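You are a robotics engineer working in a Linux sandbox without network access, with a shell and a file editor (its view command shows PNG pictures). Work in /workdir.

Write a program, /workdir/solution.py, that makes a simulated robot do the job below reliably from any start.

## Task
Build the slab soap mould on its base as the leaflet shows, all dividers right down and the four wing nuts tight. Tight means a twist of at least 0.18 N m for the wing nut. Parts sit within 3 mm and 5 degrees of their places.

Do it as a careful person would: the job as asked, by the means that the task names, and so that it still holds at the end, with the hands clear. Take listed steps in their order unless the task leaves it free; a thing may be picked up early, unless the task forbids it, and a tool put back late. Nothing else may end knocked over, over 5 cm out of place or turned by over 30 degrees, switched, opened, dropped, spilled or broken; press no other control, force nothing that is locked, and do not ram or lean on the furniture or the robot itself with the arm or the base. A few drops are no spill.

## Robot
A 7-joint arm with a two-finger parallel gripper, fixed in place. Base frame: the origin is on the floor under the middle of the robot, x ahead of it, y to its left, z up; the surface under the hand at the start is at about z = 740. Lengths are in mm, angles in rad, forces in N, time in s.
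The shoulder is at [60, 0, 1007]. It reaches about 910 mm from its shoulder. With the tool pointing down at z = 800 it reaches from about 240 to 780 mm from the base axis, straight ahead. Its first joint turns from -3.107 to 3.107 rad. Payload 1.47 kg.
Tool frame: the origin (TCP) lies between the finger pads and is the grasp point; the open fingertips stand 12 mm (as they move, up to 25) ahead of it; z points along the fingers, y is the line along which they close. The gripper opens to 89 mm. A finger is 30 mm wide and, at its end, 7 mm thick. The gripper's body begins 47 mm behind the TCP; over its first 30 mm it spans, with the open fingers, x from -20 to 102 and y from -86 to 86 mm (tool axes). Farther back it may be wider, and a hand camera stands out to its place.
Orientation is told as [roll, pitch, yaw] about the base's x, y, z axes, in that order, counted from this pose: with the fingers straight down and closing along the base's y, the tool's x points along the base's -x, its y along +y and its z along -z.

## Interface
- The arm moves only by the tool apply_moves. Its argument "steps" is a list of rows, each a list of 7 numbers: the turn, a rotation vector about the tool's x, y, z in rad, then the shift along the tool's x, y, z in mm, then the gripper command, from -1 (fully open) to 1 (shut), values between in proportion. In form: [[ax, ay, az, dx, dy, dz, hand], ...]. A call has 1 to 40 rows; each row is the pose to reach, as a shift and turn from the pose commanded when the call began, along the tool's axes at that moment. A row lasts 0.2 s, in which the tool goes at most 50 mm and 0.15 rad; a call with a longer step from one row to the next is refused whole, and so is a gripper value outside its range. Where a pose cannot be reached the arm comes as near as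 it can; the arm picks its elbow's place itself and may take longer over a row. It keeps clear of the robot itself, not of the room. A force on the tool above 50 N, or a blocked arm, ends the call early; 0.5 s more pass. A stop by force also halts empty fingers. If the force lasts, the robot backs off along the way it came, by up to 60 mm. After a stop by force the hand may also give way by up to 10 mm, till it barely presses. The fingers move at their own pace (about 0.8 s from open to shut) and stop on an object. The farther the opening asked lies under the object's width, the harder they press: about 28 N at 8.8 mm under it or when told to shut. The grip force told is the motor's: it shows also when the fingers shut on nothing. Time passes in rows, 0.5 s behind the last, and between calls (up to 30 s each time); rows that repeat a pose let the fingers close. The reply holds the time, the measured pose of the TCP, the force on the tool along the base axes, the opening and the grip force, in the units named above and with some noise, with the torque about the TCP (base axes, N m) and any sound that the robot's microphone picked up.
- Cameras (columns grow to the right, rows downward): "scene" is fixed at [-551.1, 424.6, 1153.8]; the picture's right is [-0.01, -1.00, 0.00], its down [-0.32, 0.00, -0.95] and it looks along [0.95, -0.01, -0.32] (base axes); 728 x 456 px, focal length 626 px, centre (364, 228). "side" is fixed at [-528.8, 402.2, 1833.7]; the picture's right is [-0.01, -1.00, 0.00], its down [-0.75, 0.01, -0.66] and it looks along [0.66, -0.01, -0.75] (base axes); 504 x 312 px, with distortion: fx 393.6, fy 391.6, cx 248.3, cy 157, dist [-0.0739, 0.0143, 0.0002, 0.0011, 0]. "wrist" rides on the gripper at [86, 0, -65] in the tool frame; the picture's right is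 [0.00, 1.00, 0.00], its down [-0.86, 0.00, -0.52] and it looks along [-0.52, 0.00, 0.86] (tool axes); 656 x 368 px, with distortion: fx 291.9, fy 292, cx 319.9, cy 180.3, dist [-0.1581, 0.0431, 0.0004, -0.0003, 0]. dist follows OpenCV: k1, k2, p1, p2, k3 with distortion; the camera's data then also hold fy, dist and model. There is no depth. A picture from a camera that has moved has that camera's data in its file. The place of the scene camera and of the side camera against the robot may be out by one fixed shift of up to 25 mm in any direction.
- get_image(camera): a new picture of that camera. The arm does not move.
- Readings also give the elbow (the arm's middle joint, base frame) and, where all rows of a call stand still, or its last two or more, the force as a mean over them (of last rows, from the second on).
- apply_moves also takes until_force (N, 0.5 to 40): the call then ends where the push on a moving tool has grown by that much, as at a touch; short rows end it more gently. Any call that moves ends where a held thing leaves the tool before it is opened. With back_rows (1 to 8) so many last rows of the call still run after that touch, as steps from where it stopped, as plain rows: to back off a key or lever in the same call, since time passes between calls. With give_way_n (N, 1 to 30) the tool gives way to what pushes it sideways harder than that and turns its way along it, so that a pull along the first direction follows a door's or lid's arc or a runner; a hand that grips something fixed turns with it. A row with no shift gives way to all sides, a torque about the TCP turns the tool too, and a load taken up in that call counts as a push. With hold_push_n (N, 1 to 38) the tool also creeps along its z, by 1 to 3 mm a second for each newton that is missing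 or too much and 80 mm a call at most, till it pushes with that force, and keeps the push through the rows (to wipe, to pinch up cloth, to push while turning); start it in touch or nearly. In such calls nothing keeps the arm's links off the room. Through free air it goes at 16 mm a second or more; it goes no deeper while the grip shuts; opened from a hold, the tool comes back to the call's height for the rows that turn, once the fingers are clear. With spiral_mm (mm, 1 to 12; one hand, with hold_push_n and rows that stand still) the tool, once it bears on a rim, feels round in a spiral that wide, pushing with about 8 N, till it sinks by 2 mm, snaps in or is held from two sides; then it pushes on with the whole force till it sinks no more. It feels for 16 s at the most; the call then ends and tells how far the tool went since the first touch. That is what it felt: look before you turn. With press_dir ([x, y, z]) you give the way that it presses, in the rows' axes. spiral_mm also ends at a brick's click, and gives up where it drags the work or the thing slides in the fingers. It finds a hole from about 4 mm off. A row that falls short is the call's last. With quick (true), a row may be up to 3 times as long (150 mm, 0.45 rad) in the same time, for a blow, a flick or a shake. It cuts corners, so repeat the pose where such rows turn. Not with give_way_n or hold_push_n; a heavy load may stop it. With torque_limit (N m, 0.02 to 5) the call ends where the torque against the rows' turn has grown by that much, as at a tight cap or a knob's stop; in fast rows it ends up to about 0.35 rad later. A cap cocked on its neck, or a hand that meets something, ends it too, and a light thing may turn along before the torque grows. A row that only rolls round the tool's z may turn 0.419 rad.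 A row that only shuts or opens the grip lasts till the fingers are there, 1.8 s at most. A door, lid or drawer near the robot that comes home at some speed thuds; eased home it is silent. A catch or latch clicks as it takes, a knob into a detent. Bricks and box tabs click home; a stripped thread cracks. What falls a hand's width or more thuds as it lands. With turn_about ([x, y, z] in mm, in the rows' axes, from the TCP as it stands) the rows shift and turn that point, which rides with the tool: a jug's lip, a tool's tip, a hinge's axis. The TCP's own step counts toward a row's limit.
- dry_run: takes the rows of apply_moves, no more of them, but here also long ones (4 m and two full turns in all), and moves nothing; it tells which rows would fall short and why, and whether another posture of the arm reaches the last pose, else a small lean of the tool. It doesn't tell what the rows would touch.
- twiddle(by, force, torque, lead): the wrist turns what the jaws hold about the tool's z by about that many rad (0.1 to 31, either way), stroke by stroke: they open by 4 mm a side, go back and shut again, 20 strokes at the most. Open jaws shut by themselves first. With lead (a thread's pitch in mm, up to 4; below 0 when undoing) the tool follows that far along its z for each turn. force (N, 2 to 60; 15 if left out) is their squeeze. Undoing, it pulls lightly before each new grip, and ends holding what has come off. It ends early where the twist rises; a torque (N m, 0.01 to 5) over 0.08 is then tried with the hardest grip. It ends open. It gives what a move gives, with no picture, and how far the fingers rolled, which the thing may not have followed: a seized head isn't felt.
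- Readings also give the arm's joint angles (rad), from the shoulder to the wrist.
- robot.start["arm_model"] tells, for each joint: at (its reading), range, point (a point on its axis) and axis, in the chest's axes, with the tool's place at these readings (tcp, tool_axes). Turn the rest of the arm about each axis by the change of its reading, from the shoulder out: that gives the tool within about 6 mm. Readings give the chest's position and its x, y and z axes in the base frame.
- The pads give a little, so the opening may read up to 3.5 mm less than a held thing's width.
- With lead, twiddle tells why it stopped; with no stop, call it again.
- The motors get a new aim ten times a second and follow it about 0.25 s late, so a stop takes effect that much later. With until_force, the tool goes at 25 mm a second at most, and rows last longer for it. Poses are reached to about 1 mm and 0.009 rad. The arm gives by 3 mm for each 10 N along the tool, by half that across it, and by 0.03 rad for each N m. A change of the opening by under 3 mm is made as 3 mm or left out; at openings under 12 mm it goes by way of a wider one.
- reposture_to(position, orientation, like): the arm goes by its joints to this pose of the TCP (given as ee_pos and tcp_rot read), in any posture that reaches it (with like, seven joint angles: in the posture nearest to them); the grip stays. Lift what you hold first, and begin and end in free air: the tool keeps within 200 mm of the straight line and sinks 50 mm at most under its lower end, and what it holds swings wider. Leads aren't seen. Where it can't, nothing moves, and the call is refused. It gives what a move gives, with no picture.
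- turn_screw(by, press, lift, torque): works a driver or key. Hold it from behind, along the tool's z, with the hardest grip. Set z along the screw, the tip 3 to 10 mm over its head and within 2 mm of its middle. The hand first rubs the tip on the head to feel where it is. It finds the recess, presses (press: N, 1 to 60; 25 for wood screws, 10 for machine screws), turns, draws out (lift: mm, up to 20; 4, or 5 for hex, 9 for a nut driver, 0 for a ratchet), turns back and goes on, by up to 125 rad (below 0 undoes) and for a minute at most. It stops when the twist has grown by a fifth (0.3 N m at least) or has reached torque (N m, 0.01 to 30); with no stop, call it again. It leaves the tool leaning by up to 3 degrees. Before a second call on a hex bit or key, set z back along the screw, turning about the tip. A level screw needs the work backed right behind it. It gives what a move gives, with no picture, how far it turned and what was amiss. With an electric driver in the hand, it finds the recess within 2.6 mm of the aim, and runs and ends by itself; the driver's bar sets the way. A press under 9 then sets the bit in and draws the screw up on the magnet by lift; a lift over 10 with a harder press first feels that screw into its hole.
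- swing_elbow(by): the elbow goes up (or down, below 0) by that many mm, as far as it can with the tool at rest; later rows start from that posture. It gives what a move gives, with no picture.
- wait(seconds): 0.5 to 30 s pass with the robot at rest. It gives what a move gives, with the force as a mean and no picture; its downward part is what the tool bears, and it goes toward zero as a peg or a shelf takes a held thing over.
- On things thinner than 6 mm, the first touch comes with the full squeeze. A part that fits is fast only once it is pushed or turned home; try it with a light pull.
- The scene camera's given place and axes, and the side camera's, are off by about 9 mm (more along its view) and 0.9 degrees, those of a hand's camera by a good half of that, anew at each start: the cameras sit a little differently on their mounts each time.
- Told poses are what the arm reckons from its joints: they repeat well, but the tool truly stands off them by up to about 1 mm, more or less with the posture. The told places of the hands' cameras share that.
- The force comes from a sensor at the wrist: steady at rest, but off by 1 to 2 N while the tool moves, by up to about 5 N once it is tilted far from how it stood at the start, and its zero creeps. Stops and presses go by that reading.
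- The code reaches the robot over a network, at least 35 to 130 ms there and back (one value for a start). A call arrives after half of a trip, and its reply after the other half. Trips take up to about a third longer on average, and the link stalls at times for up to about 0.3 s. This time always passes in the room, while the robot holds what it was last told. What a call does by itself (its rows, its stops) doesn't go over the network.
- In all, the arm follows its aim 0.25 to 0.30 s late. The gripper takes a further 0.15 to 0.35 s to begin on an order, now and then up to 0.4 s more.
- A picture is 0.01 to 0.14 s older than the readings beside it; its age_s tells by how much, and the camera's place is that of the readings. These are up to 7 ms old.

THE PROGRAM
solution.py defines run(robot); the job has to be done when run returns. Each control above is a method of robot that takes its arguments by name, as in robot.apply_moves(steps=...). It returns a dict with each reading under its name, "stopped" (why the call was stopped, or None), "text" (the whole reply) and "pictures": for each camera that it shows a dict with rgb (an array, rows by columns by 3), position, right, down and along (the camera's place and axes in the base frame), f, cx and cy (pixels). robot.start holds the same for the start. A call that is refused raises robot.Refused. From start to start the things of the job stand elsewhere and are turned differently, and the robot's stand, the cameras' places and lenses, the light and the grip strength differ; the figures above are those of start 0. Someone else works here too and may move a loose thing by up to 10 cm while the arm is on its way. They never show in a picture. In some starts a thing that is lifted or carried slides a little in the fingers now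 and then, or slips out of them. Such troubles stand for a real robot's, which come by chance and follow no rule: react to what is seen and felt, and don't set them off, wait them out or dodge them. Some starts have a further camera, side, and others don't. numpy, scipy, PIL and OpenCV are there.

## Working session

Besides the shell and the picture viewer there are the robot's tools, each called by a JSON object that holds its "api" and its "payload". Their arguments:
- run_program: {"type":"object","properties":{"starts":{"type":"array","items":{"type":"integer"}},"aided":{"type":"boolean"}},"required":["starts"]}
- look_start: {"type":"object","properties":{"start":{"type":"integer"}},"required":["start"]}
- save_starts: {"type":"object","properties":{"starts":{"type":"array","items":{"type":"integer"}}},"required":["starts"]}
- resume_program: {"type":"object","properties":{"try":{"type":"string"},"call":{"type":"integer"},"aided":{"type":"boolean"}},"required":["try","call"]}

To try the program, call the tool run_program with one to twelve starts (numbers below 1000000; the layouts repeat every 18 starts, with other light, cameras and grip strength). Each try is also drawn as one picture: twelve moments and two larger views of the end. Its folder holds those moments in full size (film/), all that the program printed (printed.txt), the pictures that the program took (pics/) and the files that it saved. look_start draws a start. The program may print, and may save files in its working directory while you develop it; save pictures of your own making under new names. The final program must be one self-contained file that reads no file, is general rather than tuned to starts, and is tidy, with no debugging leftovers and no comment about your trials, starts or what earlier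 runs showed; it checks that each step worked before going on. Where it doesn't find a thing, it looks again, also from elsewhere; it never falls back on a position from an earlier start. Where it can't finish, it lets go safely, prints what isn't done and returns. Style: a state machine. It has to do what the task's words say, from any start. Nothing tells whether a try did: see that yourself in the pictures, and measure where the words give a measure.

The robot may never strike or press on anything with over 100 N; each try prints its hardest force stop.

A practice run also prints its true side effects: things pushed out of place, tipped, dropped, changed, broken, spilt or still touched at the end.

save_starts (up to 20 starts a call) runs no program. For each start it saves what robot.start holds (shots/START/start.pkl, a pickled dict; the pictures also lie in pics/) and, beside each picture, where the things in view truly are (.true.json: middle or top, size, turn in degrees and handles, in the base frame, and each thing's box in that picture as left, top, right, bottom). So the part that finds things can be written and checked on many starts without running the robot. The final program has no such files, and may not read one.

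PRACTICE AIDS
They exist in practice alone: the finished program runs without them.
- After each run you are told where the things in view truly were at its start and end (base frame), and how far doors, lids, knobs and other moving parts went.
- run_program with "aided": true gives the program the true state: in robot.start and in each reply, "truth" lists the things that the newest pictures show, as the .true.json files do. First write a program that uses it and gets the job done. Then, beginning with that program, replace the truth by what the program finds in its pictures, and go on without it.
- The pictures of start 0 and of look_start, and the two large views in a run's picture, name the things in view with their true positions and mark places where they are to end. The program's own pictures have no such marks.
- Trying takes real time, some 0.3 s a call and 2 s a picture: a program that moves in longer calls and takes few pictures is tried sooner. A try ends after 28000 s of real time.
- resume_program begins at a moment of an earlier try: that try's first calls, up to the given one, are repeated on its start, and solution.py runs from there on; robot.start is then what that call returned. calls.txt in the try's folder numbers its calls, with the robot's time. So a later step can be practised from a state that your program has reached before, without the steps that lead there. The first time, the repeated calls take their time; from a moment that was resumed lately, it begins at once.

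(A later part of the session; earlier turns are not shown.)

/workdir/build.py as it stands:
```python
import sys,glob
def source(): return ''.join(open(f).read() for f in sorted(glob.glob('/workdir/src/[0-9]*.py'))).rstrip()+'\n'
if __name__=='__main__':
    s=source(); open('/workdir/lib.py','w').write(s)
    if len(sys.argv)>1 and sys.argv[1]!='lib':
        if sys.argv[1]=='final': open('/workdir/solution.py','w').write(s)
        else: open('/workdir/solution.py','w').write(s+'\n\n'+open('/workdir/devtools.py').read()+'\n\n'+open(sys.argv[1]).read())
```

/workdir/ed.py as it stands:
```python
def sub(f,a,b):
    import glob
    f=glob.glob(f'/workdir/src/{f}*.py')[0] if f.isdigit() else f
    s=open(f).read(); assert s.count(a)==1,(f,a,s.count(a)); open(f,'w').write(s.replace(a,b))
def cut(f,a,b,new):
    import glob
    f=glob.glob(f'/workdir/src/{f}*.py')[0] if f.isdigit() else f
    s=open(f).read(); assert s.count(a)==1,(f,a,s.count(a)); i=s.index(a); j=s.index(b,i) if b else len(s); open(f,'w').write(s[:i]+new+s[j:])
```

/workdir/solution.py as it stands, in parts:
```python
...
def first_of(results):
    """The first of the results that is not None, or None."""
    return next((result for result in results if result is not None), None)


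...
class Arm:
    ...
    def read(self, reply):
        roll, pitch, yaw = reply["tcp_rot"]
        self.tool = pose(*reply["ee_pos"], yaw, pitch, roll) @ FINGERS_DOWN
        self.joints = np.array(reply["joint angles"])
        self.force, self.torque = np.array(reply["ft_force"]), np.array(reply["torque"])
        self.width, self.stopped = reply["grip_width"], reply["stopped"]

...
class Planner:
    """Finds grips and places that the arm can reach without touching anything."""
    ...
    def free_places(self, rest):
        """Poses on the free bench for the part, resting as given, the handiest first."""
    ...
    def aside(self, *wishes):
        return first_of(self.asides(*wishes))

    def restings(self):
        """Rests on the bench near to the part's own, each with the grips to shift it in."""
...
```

```bash
cd /workdir && cat src/70_scene.py; sed -n 1,200p src/75_grasps.py
```

```text
# ---------------------------------------------------------------- the scene

QUARTER = math.pi / 2
# The leaflet's steps: each kind of part with its seats in the base's frame.
SEATS = {SIDE: [pose(0, -90, PLATE), pose(0, 90, PLATE, math.pi)],
         END: [pose(side * END_GROOVE, 0, PLATE, side * QUARTER) for side in (-1, 1)],
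         LONG: [pose(0, y, PLATE) for y in LONG_GROOVES],
         CROSS: [pose(x, 0, PLATE, QUARTER) for x in CROSS_GROOVES],
         BAR: [pose(x, 0, PLATE + 50, QUARTER) for x in (-134, 134)],
         NUT: [pose(x, y, PLATE + 65) for x, y in STUDS]}
HANDLED = (SIDE, END, LONG, CROSS, BAR)
# The kind whose grooves take a part's ends; the other parts go on the studs.
GUIDES = {END: SIDE, LONG: END, CROSS: SIDE}
PLAY_SPREAD = on_table(0.6, 0.003)
# What is laid round a grey thing that is known to be no nut.
DECOY = Boxes.spanning((-35, 35, -35, 35, -8, 20))
# The column under the shoulder and the pole of the robot's stand.
STAND = Boxes.spanning((0, 120, -60, 60, 0, 920), (-135, -85, 110, 160, 0, 2000))


def reach_to(frame):
    return apart(frame, pose(*SHOULDER))


def bearing_of(point):
    return math.atan2(point[1] - SHOULDER[1], point[0] - SHOULDER[0])


class Scene:
    """What is known of the bench and of the things on it.

    The decoys are what stood there from the beginning and might be taken for a nut.
    The spurned poses of the tool are those in which a grip has failed.
    """

    def __init__(self, bench):
        self.bench = bench
        self.rack = self.leaflet = self.decoys = NOTHING
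        self.clutter = Boxes.spanning((-2500, 0, 0, BENCH_DEPTH, 0, 150),
                                      (-2500, 0, 250, BENCH_DEPTH, 0, 275)).at(bench)
        self.base = None
        self.loose, self.built, self.spurned = [], [], []

    @property
    def mould(self):
        return [self.base, *self.built] if self.base else []

    @property
    def parts(self):
        return self.mould + self.loose

    def update(self, views, leniency=0.0):
        """Finds the mould, the loose parts and the other things anew in views of the bench."""
        area = (self.bench, -BENCH_SPAN, 0, -40, 560)
        is_untouched = self.base is None
        if is_untouched:
            self.base = find_base(views, area)
            self.bench = find_bench(views)
        else:
            self.find_mould(views, area)
        before, self.loose = self.loose, []
        for kind in HANDLED:
            if self.free_seats(kind):
                near = (self.bench, -560, 0, -20, 560) if kind in DIVIDERS else area
                self.loose += find_parts(kind, len(self.free_seats(kind)), views, near, self.parts)
        if not is_untouched:
            self.find_disturbed(views, before)
        slots = [part.frame for part in self.loose if part.kind in DIVIDERS and not part.is_astray]
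        self.rack = Boxes.joined([self.rack, RACK_SLOT.at(slots)])
        known = Boxes.joined([solids(self.parts), self.rack])
        self.leaflet, self.clutter = other_things(views, self.bench, known)
        if is_untouched:
            self.decoys = self.clutter.grown(10)
        known = Boxes.joined([solids(self.parts), self.leaflet, self.decoys])
        points = specks(views, self.bench, known)
        nuts = find_nuts(len(self.free_seats(NUT)), points, views, self.bench, known,
                         0.58 - leniency)
        self.loose += nuts
        if is_untouched and len(nuts) == len(STUDS):
            others = [pose(*point) for point in points
                      if all(apart(pose(*point), nut.frame) > 60 for nut in nuts)]
            self.decoys = Boxes.joined([self.decoys, DECOY.at(others)])

    def find_disturbed(self, views, before):
        """Keeps the parts that truly stand as they were laid out, and looks for the others."""
        doubtful = [part for part in self.loose
                    if fit([Part(part.kind, part.frame)], views, solids(self.parts, part),
                           CLOSELY_PLACED / 15, Creases) < 0.7]
        self.loose = [part for part in self.loose if part not in doubtful]
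        for kind in HANDLED:
            missing = len(self.free_seats(kind)) - sum(part.kind is kind for part in self.loose)
            guesses = [part.frame for part in doubtful + before if part.kind is kind]
            self.loose += find_fallen(kind, missing, views, self.bench, self.parts, self.leaflet,
                                      guesses)

    def find_mould(self, views, area):
        """Looks for the mould where it was, then round about and all over the area."""
        home = self.base.frame
        near = (home @ pose(x, y) for x, y in itertools.product((0, -40, 40), repeat=2))
        far = (guess.frame for guess in candidates(BASE, 3, views, area))
        best, best_share = home, 0.5
        for guess in itertools.chain(near, far):
            turn = wrap(heading(guess) - heading(home), math.pi)
            carry_along(self.mould, pose(*guess[:2, 3], home[2, 3], heading(home) + turn))
            fit(self.mould, views, NOTHING, on_table(12, 0.04))
            share = fit(self.mould, views, NOTHING, on_table(2, 0.01))
            if share > best_share:
                best, best_share = self.base.frame, share
            if share > 0.7:
                break
        carry_along(self.mould, best)
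        if not self.refit_mould(views, NOTHING, on_table(2, 0.01)):
            carry_along(self.mould, home)
            raise Setback("the mould is not to be seen")

    def refit_mould(self, views, others, spread):
        """Fits the mould as a whole, then each part within its play. Tells if it is there."""
        for part in self.built:
            part.frame = self.base.frame @ part.seat
        fit(self.mould, views, others, spread)
        for part in self.mould:
            fit([part], views, Boxes.joined([others, solids(self.mould, part)]), PLAY_SPREAD)
        return fit(self.mould, views, others, PLAY_SPREAD / 10) > 0.5

    def obstacles(self, but=None, sunk=0.0):
        """All that the arm has to avoid; the clutter, whose height is a bound, can be sunk."""
        room = Boxes.spanning((WALL_GAP, 500, -1500, 1200, -800, 1500),
                              (-2500, 500, BENCH_DEPTH, 1200, -800, 1500),
                              (-2500, 0, -3, BENCH_DEPTH, -200, 0)).at(self.bench)
        return Boxes.joined([room, STAND, self.rack, self.leaflet, self.clutter.at(pose(z=-sunk)),
                             solids(self.parts, but)])

    def things(self, but):
        """All that is on the bench, but for some parts."""
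        return Boxes.joined([self.rack, self.leaflet, self.clutter,
                             solids(part for part in self.parts if part not in but)])

    def room_at(self, boxes, frames, but, extra=NOTHING):
        """For each pose of the boxes, their gap to the bench's edges and to the things on it."""
        others = Boxes.joined([self.things(but), extra])
        placed = boxes.at(frames)
        local = inverse(self.bench) @ placed.frames
        extent = np.einsum("nij,nj->ni", abs(local[:, :2, :3]), placed.halves)
        gaps = [placed.gaps(others), -local[:, 0, 3] - extent[:, 0], local[:, 1, 3] - extent[:, 1]]
        return np.min(gaps, 0).reshape(len(frames), -1).min(1)

    def free_seats(self, kind):
        """The seats for a kind of part that are not yet taken, the nearest first."""
        taken = [part.seat for part in self.built if part.kind is kind]
        free = [seat for seat in SEATS[kind] if all(apart(seat, other) > 1 for other in taken)]
        return sorted(free, key=lambda seat: reach_to(self.base.frame @ seat))

    def due(self):
        """The kind of part that is to be built in next, or None."""
        return next((kind for kind in SEATS if self.free_seats(kind)), None)

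    def guides(self, kind):
        return [part for part in self.built if part.kind is GUIDES.get(kind)]

    def target(self, kind, seat):
        """Pose that a part has to take in its seat, going by the parts that guide it."""
        guides = self.guides(kind)
        if not guides:
            return self.base.frame @ seat
        ends = []
        for end in place(seat, [(-kind.size[0] / 2, 0, 0), (kind.size[0] / 2, 0, 0)]):
            guide = min(guides, key=lambda part: np.linalg.norm(part.seat[:3, 3] - end))
            ends.append(place(guide.frame @ inverse(guide.seat), end))
        along = ends[1] - ends[0]
        return pose(*np.mean(ends, 0), math.atan2(along[1], along[0]))

    def entry(self, kind):
        """How high over its seat a part first meets what guides it."""
        return 50.0 if kind in GUIDES else STUD_TOP - SEATS[kind][0][2, 3]


# ---------------------------------------------------------------- planning grips and places

PITCHES = (0.0, 0.17, -0.17, 0.35, -0.35, 0.52, -0.52)
# Where the fingertips may take a part: places along it, and their height over its underside.
HOLDS = {SIDE: [(x, z) for z in (12, 22) for x in (0, 30, -30, 60, -60)],
         END: [(x, z) for z in (12, 24, 34) for x in (0, 25, -25, 50, -50, 68, -68)],
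         LONG: [(0, 26), (0, 40), (44, 24), (-44, 24)],
         CROSS: [(0, 26), (0, 40)],
         BAR: [(x, 2.5) for x in (0, 25, -25, 50, -50)]}
SPARE_HOLDS = {SIDE: [(x, 35) for x in (0, 30, -30, 60, -60)],
               END: [],
               LONG: [(0, 52)] + [(x, z) for z in (26, 35) for x in (44, -44, 88, -88, 108, -108)],
               CROSS: [(0, 52)] + [(x, z) for z in (24, 35) for x in (54, -54, 80, -80)],
               BAR: [(x, 7) for x in (0, 25, -25, 50, -50)]}
FLAT_HOLDS = {SIDE: (0, 40, -40, 80, -80), END: (0, 40, -40, 70, -70), BAR: (0, 40, -40, 70, -70),
              LONG: (44, -44, 88, -88, 108, -108), CROSS: (50, -50, 66, -66, 80, -80)}
PLAY = 11.0
# How high a part is lifted, and how high it arrives over the mouth of its seat or over the bench.
LIFT = 65.0
NUT_LIFT = 30.0
HOVER = 36.0
DESCENT = 45.0
# How much lower than it was taken a part may come to hang in the fingers.
SAG = 27.0
# How far from the bench's edges a nut is set down where there is the room.
NUT_MARGIN = 120.0
NUT_SPAN = NUT.size[0]
NUT_OPENING = NUT_SPAN + PLAY
# The last joint's angle at which the hand begins to turn a nut.
FIRST_ROLL = -1.7


class Grip:
    """The tool's pose in a part's frame, and the part's width between the pads.

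    A grip that feels goes on down until the fingers touch what the part lies on. Where the
    fingers would not fit into the mould, the part is let go so many mm short of its seat.
    """

    def __init__(self, tips, width, feels=False, short=0.0):
        self.tool = tips @ FINGERS_DOWN @ pose(z=-tip_reach(width))
        self.width, self.hand = width, hand_boxes(width + PLAY)
        self.feels, self.short = feels, short

    def pinched(self, tool):
        """The tool's pose nearest to the given one in which the pads lie flat on the part."""
        across = self.tool[:3, 1]
        flat = np.eye(3) - np.outer(across, across)
        ahead = unit(flat @ tool[:3, 2])
        origin = self.tool[:3, 3] + flat @ (tool[:3, 3] - self.tool[:3, 3])
        return np.vstack([np.c_[np.cross(across, ahead), across, ahead, origin], [0, 0, 0, 1]])


def drawn_back(tool, distance):
    """The tool's pose after backing off along its pads, as nearly upward as they allow."""
    across, ahead = tool[:3, 1], tool[:3, 2]
    return pose(*distance * unit(UP - across * across[2] - ahead * abs(across[2]))) @ tool


def are_alike(tool, other):
    """Whether two poses of the tool put the fingers in much the same place."""
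    return (np.linalg.norm((tool - other)[:3, 3]) < 3
            and abs((tool * other)[:3, :3].sum(0)).min() > 0.998)


def leaning_grips(holds, pitches=PITCHES, shifts=(0,), frame=np.eye(4), feels=False,
                  either_way=False):
    """Grips for holds (x, y, z, yaw, width), the upright ones first.

    A shift brings the hold nearer to the fingertips' lower corner, or to either corner.
    """
    rated = []
    for hold, pitch, shift, flip in itertools.product(holds, pitches, shifts, (0, math.pi)):
        x, y, z, yaw, width = hold
        if either_way or shift * pitch >= 0:
            lowest = 2.5 + 15 * abs(math.sin(pitch)) - shift * math.sin(pitch)
            tips = frame @ pose(x, y, max(z, lowest), yaw + flip, pitch) @ pose(-shift)
            rated.append((abs(x) / 3 + 2 * abs(z - holds[0][2]) + 60 * abs(pitch),
                          Grip(tips, width, feels)))
    return [grip for _, grip in sorted(rated, key=lambda pair: pair[0])]


def face_grips(kind, holds):
    return [grip for grip in leaning_grips([(x, 0, z, 0, kind.size[1]) for x, z in holds])
            if grip.hand.at(grip.tool).gaps(kind.solid).min() > 2]


def tab_grips(kind):
    """Grips across a divider's tab, for a hand that leans out of the divider's plane."""
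    leans_and_corners = [(0.0, -9, 50), (0.45, -6, 56), (0.8, -4, 58), (0.96, 0.2, 58),
                         (0.8, 0.2, 58), (1.2, 0.2, 60)]
    return [Grip(pose(yaw=side) @ pose(0, y, z, QUARTER, lean) @ pose(15, yaw=flip),
                 2 * kind.solid.halves[1, 0], y > 0, 25.0)
            for lean, y, z in leans_and_corners for side in (0, math.pi) for flip in (0, math.pi)]


def on_face(kind, side):
    """How a part rests on the bench when its +y (side 1) or its -y (side -1) looks up."""
    return pose(0, side * kind.solid.halves[0, 2], kind.size[1] / 2, roll=side * QUARTER)


def edge_grips(kind, places):
    """Grips across the height of a part that lies on one of its faces."""
    width = 46 if kind in DIVIDERS else kind.size[2]
    holds = [(x, 0, z, 0, width) for z in {0, int(kind.size[1] / 8) * 4} for x in places]
    return [grip for side in (1, -1) for grip in leaning_grips(
        holds, PITCHES[:5], frame=inverse(on_face(kind, side)), feels=kind in DIVIDERS)]


GRIPS = {kind: face_grips(kind, holds) for kind, holds in HOLDS.items()}
GRIPS[NUT] = leaning_grips([(0, 0, 11, 0, 4)], [0.0])
# For parts that have fallen: grips to seat them, to shift them and to stand them up.
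SPARE_GRIPS = {kind: GRIPS[kind] + face_grips(kind, SPARE_HOLDS[kind])
               + (tab_grips(kind) if kind in DIVIDERS else []) for kind in HANDLED}
SPARE_GRIPS[NUT] = GRIPS[NUT]
FLAT_GRIPS = {kind: edge_grips(kind, places) for kind, places in FLAT_HOLDS.items()}
RAISING_GRIPS = {kind: edge_grips(kind, (x, -x)) for kind, x in ((SIDE, 80), (END, 65), (BAR, 75))}


def shifting_grips(rest):
    """Grips that only shift a nut. They may stand askew to it, as the pads turn it into line."""
    grips = []
    for skew, off in ((0.0, 8), (0.3, 5), (-0.3, 5)):
        if rest is UPRIGHT:
            holds = [(0, 0, 4, skew, 16), (0, 0, 5, QUARTER + skew, NUT_SPAN)]
            grips += leaning_grips(holds, PITCHES, (-off, off))
            grips += leaning_grips([(x, 0, 11, skew, 4) for x in (-23, 23)], PITCHES[:3])
        else:
            by_tips, by_ends = (0, -4.25, 3, QUARTER + skew, NUT_SPAN), (0, 0, 3, skew, 20)
            grips += leaning_grips([by_tips], PITCHES, (-off, off), inverse(rest), True)
            grips += leaning_grips([by_ends], PITCHES[:5], (0,), inverse(rest), True)
    return grips


def fishing_grips(rest):
    """Grips from every side, and over the rack's floor, for a nut that lies in a tight spot."""
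    holds = []
    for yaw in np.arange(12) * math.pi / 12:
        corners = place(pose(yaw=-yaw) @ rest, np.concatenate(NUT_PIECES))
        x, y, _ = place(pose(yaw=yaw), (corners.min(0) + corners.max(0)) / 2)
        holds += [(x, y, z, yaw, np.ptp(corners[:, 1])) for z in (3, RACK_FLOOR + 2)]
    return leaning_grips(holds, PITCHES, (0, -9, 9), inverse(rest), True, either_way=True)


def righting_grips(rest):
    """Grips on the wing tips of a fallen nut, in which it can be turned towards its foot.

    The hand leans towards the wings, and the fingers' lower corner stands beside their tips.
    """
    leans = [(0.175, 12), (0.35, 10), (0.52, 8)][:1 if rest is TIPPED else 3]
    corners = [pose(0, -4.25 - beside, 2.2, QUARTER, -lean) for lean, beside in leans]
    return [Grip(inverse(rest) @ corner @ pose(15), NUT_SPAN, True) for corner in corners]


# Let go like this, a nut falls on its foot.
NEARLY_UPRIGHT = pose(z=6, roll=0.384)
HANDLES = leaning_grips([(0, 0, 32, 0, SIDE.size[1])], [0.0])


def suits(grip, rest):
    """Whether the hand stays over the bench when it takes a part that rests so."""
    bench = Boxes.spanning((-500, 500, -500, 500, -500, 0))
    return grip.hand.at(rest @ grip.tool).gaps(bench).min() > 1


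class Transfer:
    """How a part gets to a goal: the grip, and the arm's postures over both ends."""

    def __init__(self, part, grip, over_part, goal, over_goal, seat=None, flip=None):
        self.part, self.grip, self.over_part = part, grip, over_part
        self.goal, self.over_goal, self.seat, self.flip = goal, over_goal, seat, flip
        self.origin, self.hold = part.frame, grip.tool


class Planner:
    """Finds grips and places that the arm can reach without touching anything."""

    def __init__(self, scene, part, sunk=0, keep_free=NOTHING):
        self.scene, self.part, self.keep_free = scene, part, keep_free
        self.obstacles = scene.obstacles(part, sunk)
        self.grips = (SPARE_GRIPS if part.is_astray else GRIPS)[part.kind]

    def run_from(self, tool, grip, end):
        """The posture at the end of a clear straight run of the tool, or None."""
        is_near = reach_to(tool @ pose(z=-247)) < 715 and tool[2, 2] < 0.1
        if not is_near or grip.hand.at(tool).gaps(self.obstacles).min() < 1:
            return None
        joints = best_posture(np.linspace(tool, end, 4), grip.hand, self.obstacles, 1.0)
        return None if joints is None else joints[-1]

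    def taking_from(self, frame, grip):
        return self.run_from(frame @ grip.tool, grip, drawn_back(frame @ grip.tool, LIFT))

    def lowering_to(self, frame, grip, height):
        return self.run_from(frame @ grip.tool, grip, lifted(frame @ grip.tool, height))

    def takings(self, grips):
        """Those of the grips that can take the part where it is, each with its posture."""
        frame = self.part.frame
        for grip in grips:
```

```bash
cd /workdir && sed -n 200,420p src/75_grasps.py
```

```text
        for grip in grips:
            if not any(are_alike(frame @ grip.tool, tool) for tool in self.scene.spurned):
                over_part = self.taking_from(frame, grip)
                if over_part is not None:
                    yield grip, over_part

    def seatings(self, grip):
        """(goal, posture, seat, flip) for the free seats that the grip allows."""
        scene, kind = self.scene, self.part.kind
        for seat in scene.free_seats(kind):
            target = scene.target(kind, seat)
            if kind is NUT:
                start = bearing_of(target[:3, 3]) - FIRST_ROLL - heading(target @ grip.tool)
                turns = [start] if self.can_screw(target @ pose(yaw=start) @ grip.tool) else []
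            else:
                turns = [0.0] if kind in (SIDE, END) else [0.0, math.pi]
            for flip in (pose(yaw=turn) for turn in turns):
                over_goal = self.lowering_to(lifted(target @ flip, grip.short), grip,
                                             scene.entry(kind) + HOVER - grip.short)
                if over_goal is not None:
                    yield target @ flip, over_goal, seat, flip

    def can_screw(self, tool):
        sweep = np.array([tool @ pose(yaw=roll) for roll in np.arange(-0.5, 4.1, 0.3)])
        hand = hand_boxes(NUT_OPENING)
        return reach_to(tool) < 685 and best_posture(sweep, hand, self.obstacles, 3.0) is not None

    def free_places(self, rest):
        """Poses on the free bench for the part, resting as given, the handiest first."""
        bench, margin = self.scene.bench, NUT_MARGIN * (self.part.kind is NUT)

        def bother(spot):
            x, y = place(inverse(bench), spot[:3, 3])[:2]
            return (abs(reach_to(spot) - 430) + apart(spot, self.part.frame) / 4
                    + 3 * max(margin + x, margin - y, 0))

        spots = sorted((bench @ pose(x, y) for x in np.arange(-900, -90, 30.0)
                        for y in np.arange(60, 400, 30.0)), key=bother)
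        turns = np.radians(sorted(range(-150, 181, 30), key=abs))
        goals = [pose(*spot[:3, 3], heading(self.part.frame) + turn) @ rest
                 for spot in spots for turn in turns]
        rooms = self.scene.room_at(self.part.kind.solid, goals, [self.part], self.keep_free)
        return [goal for least, most in ((30, math.inf), (12, 30))
                for goal, room in zip(goals, rooms) if least < room <= most]

    def edge_places(self):
        """Poses in which the part stands askew on the bench's front edge, one end over it."""
        goals = [self.scene.bench @ pose(x, 15, 0, flip + side * slant)
                 for x in np.arange(-900, -90, 25.0) for flip in (0, math.pi) for side in (-1, 1)
                 for slant in (0.28, 0.38, 0.52, 0.7, 1.0)]
        goals.sort(key=lambda goal: abs(reach_to(goal) - 500) + apart(goal, self.part.frame) / 4
                   + 100 * np.linalg.norm(spin_of(inverse(goal) @ self.part.frame)))
        others = self.scene.things([self.part])
        return [goal for goal in goals if self.part.kind.solid.at(goal).gaps(others).min() > 9]

    def direct(self):
        """The transfer of the part to a seat in one grip, or None."""
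        if self.part.kind is NUT and rest_of(self.part) is not UPRIGHT:
            return None
        for grip, over_part in self.takings(self.grips):
            for seating in self.seatings(grip):
                return Transfer(self.part, grip, over_part, *seating)
        return None

    def asides(self, grips, goals, next_grip, falling=np.eye(4), tries=2):
        """For the first few grips, transfers to a place where the next grip can take the part.

        Once let go there, it may move on by falling.
        """
        for grip, over_part in itertools.islice(self.takings(grips), tries):
            for goal in goals[:600]:
                over_goal = self.lowering_to(goal, grip, DESCENT)
                if over_goal is not None and all(self.taking_from(*taking) is not None for taking
                                                 in ((goal, grip), (goal @ falling, next_grip))):
                    yield Transfer(self.part, grip, over_part, goal, over_goal)
                    break

    def aside(self, *wishes):
        return first_of(self.asides(*wishes))

    def restings(self):
        """Rests on the bench near to the part's own, each with the grips to shift it in."""
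        part, upward = self.part, self.part.frame[2, 1]
        if part.kind is NUT:
            rest = rest_of(part)
            return [(rest, shifting_grips(rest) + fishing_grips(rest))]
        rests = [(UPRIGHT, self.grips)] if abs(upward) < 0.85 else []
        if abs(upward) > 0.45:
            rests.append((on_face(part.kind, np.sign(upward)), FLAT_GRIPS[part.kind]))
        return [(rest, [grip for grip in grips if suits(grip, rest)]) for rest, grips in rests]

    def shift(self):
        """The transfer of the part, resting as it does, to a handier place, or None."""
        return first_of(self.aside(grips, self.free_places(rest), grips[0])
                     for rest, grips in self.restings())

    def indirect(self):
        """The transfer that brings the part nearer to a state in which it can be seated."""
        return first_of(self.onward_from(*resting) for resting in self.restings())

    def onward_from(self, rest, shifting):
        kind = self.part.kind
        later_rest = rest if kind in DIVIDERS else UPRIGHT
        wanted = first_of(grip for grip in self.grips
                       if suits(grip, later_rest) and any(self.seatings(grip)))
        if wanted is None:
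            return None
        transfer, grips = None, [wanted]
        if rest is not later_rest and kind is not NUT:
            grips = [grip for grip in RAISING_GRIPS[kind] if suits(grip, rest)]
            transfer = min(self.asides(grips, self.edge_places(), wanted, tries=8), default=None,
                           key=lambda way: route_length(way.over_part, way.over_goal))
        elif rest is LYING:
            grips = righting_grips(rest)
            transfer = self.aside(grips, self.free_places(NEARLY_UPRIGHT), wanted,
                                  inverse(NEARLY_UPRIGHT))
        elif rest is TIPPED:
            grips, let_go = righting_grips(rest), lifted(LYING, 4)
            transfer = self.aside(grips, self.free_places(let_go), righting_grips(LYING)[0],
                                  inverse(let_go) @ LYING)
        return transfer or self.aside(shifting, self.free_places(rest), grips[0])

    def drag(self):
        """The transfer in which the shut fingers, bearing on the part, drag it into the open."""
        scene, part = self.scene, self.part
        ignored = [part] + [other for other in scene.loose if other.kind is NUT]
        rated = []
        for angle in heading(part.frame) + np.arange(12) * math.pi / 6:
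            steps = np.arange(0, 200, 10)
            moves = [pose(step * math.cos(angle), step * math.sin(angle)) for step in steps]
            rooms = scene.room_at(part.solid, moves, ignored)
            count = np.argmin(np.r_[rooms > min(rooms[0], 2) - 2, False])
            rated += [(min(room, 25) - step / 30 - max(reach_to(move @ part.frame) - 600, 0) / 5,
                       move) for step, move, room in zip(steps, moves[:count], rooms) if step > 15]
        level = pose(*part.solid.frames[0, :3, 3], heading(part.frame))
        holds = [(x, 0, part.kind.size[1] / 2 + 4 + x * part.frame[2, 0], yaw, 0)
                 for x in (0, 40, -40) for yaw in (0, QUARTER) if abs(x) < part.kind.size[0] / 2]
        takings = list(self.takings(leaning_grips(holds, frame=inverse(part.frame) @ level)))
        for _, move in sorted(rated, key=lambda pair: -pair[0]):
            for grip, over_part in takings:
                tool = part.frame @ grip.tool
                if self.run_from(move @ tool, grip, tool) is not None:
                    return Transfer(part, grip, over_part, move @ part.frame, None)
        return None


def plan_transfer(scene, parts):
    """The best transfer for one of the parts, or None."""
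    return first_of(way(Planner(scene, part, sunk)) for way, sunk, part
                 in itertools.product((Planner.direct, Planner.indirect), (0, 65), parts))


def plan_clearing(scene, parts):
    """The transfer that takes a fallen part off the mould, to its seat if it is due, or None."""
    space = Boxes.spanning((-158, 158, -106, 106, PLATE, 200)).at(scene.base.frame)
    strays = [part for part in scene.loose if part.is_astray and part.solid.gaps(space).min() < 0]
    return (plan_transfer(scene, [part for part in strays if part in parts])
            or first_of(Planner(scene, part).shift() for part in strays)
            or plan_drag(scene, strays))


def plan_drag(scene, parts):
    """The transfer that drags one of the fallen parts to where it can be gripped, or None."""
    return first_of(Planner(scene, part, 65).drag() for part in parts if part.is_astray)


def useful_slide(scene, parts, across, ignored):
    """The shift of the mould, clear of all but the ignored parts, that lets parts be seated."""
    home = scene.base.frame

    def worth(slide):
        carry_along(scene.mould, slide @ home)
        planners = [Planner(scene, part) for part in parts]
        if parts[0].kind is NUT:
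            count = len(list(planners[0].seatings(GRIPS[NUT][0])))
        else:
            count = any(planner.direct() for planner in planners)
        carry_along(scene.mould, home)
        return count

    best, most = None, worth(np.eye(4))
    enough = len(scene.free_seats(NUT)) if parts[0].kind is NUT else 1
    for sign in (-1, 1):
        slides = [pose(*(sign * step * across)) for step in range(10, 160, 10)]
        rooms = scene.room_at(solids(scene.mould), slides, scene.mould + ignored)
        free = slides[:np.argmin(np.r_[rooms, 0] > 8)]
        for slide, further in zip(free, free[1:] + free[-1:]):
            if most < enough and (count := worth(slide)) > most:
                best, most = further, count
    return best


def plan_slide(scene, parts):
    """The transfer of the near side board that slides the mould to where a part can be seated.

    If a loose part is in the way of that, the transfer that clears it away.
    """
    handle = min(scene.guides(END), key=lambda side: reach_to(side.frame), default=None)
    taking = handle and first_of(Planner(scene, handle).takings(HANDLES))
    if not taking:
        return None
    slide = useful_slide(scene, parts, handle.frame[:3, 1], [])
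    if slide is not None:
        return Transfer(handle, *taking, slide @ handle.frame, None)
    movable = [part for part in scene.loose if part.kind not in DIVIDERS]
    slide = useful_slide(scene, parts, handle.frame[:3, 1], movable)
    if slide is None:
        return None
    slid = solids(scene.mould).at(slide)
    return Planner(scene, min(movable, key=lambda part: part.solid.gaps(slid).min()),
                   keep_free=slid).shift()
```

```bash
cd /workdir && python3 - <<'E'
from ed import sub
sub('80','overlap < 0.68 - self.leniency','overlap < 0.62 - self.leniency')
sub('75','''        return first_of(self.aside(grips, self.free_places(rest), grips[0])
                     for rest, grips in self.restings())''','''        return first_of(self.aside(grips, self.free_places(rest), grips[0])
                        for rest, grips in self.restings())''')
sub('75','''    return first_of(way(Planner(scene, part, sunk)) for way, sunk, part
                 in itertools''','''    return first_of(way(Planner(scene, part, sunk)) for way, sunk, part
                    in itertools''')
E
python3 build.py final && python3 -c "
import ast,re
s=open('solution.py').read()
t=ast.parse(s)
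print(len(s.splitlines()), max(map(len,s.splitlines())))
names=set()
for n in ast.walk(t):
    if isinstance(n,(ast.FunctionDef,ast.ClassDef)): names.add(n.name)
for n in t.body:
    if isinstance(n,ast.Assign):
        for x in n.targets:
            for y in ast.walk(x):
                if isinstance(y,ast.Name): names.add(y.id)
print([n for n in names if len(re.findall(r'\b'+n+r'\b',s))<2])
print(re.findall(r'open\(|truth|pickle|imwrite|start \d',s))
"; cp -r src src_v11; cat bs.sh; cat sm.py
```

```text
2563 100
[]
[]
#!/bin/bash
for d in runs/$1_*; do echo "--- ${d##*start}: $(grep -c ^DROP $d/log.txt) drops; $(tail -2 $d/log.txt | cut -c1-22 | tr '\n' ' ')"; awk '/^==/{n=$2} /^Setback|Error/{print n, $0}' $d/log.txt | sed -e 's/Setback in //' -e 's/the arm was stopped on its way//' | cut -c1-60 | awk '{k=$0; sub(/^[0-9]+ /,"",k); if(k==p)printf ",%s",$1; else printf "%s   %s",(NR>1?"\n":""),$0; p=k} END{if(NR)print ""}'; done
"""summary of runs: python3 sm.py 024"""
import sys,re,glob
for f in sorted(glob.glob(f'/workdir/runs/{sys.argv[1]}*/log.txt')):
    L=open(f).read().split('\n'); S=[l for l in L if l.startswith('==')]
    ex=[]
    for l in L:
        if l.startswith('== '): cur=' '.join(l.split()[1:5])
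        if l.startswith(('Setback','Not done','The mould is','Traceback')) or 'Error' in l or 'REFUSED' in l: ex.append(f'[{cur}] '+l[:110])
        elif 'SLID' in l and 'nut' not in l and not re.search(r'\d\d\d?\.\d* .*-3\d\.',l): ex.append(f'[{cur}] '+l.strip().split('true-model')[1])
        elif 'left the tool' in l and l.startswith('#'): pass
        elif re.search('heard|sound|thud|crack|left the tool|above 50|blocked|falls? short',l): ex.append(f'[{cur}] '+re.sub(r".*\]","",l)[:110])
    tr=[]
    for l in L:
        if l.startswith('== '): on=l.split()[2]=='enter'; tr+=[0] if on else []
        elif l.startswith('#') and on and 'until_force' not in l and ' n=1 ' not in l: tr[-1]+=1
    n=lambda k:sum(l.split()[2]==k for l in S)
    print(f.split('/')[-2],S[-1][3:] if S else '',{k:n(k) for k in('survey','slide','set_down','align','tighten')},'trials',tr); [print('    ',e) for e in ex[:int(sys.argv[2]) if len(sys.argv)>2 else 10]]
```

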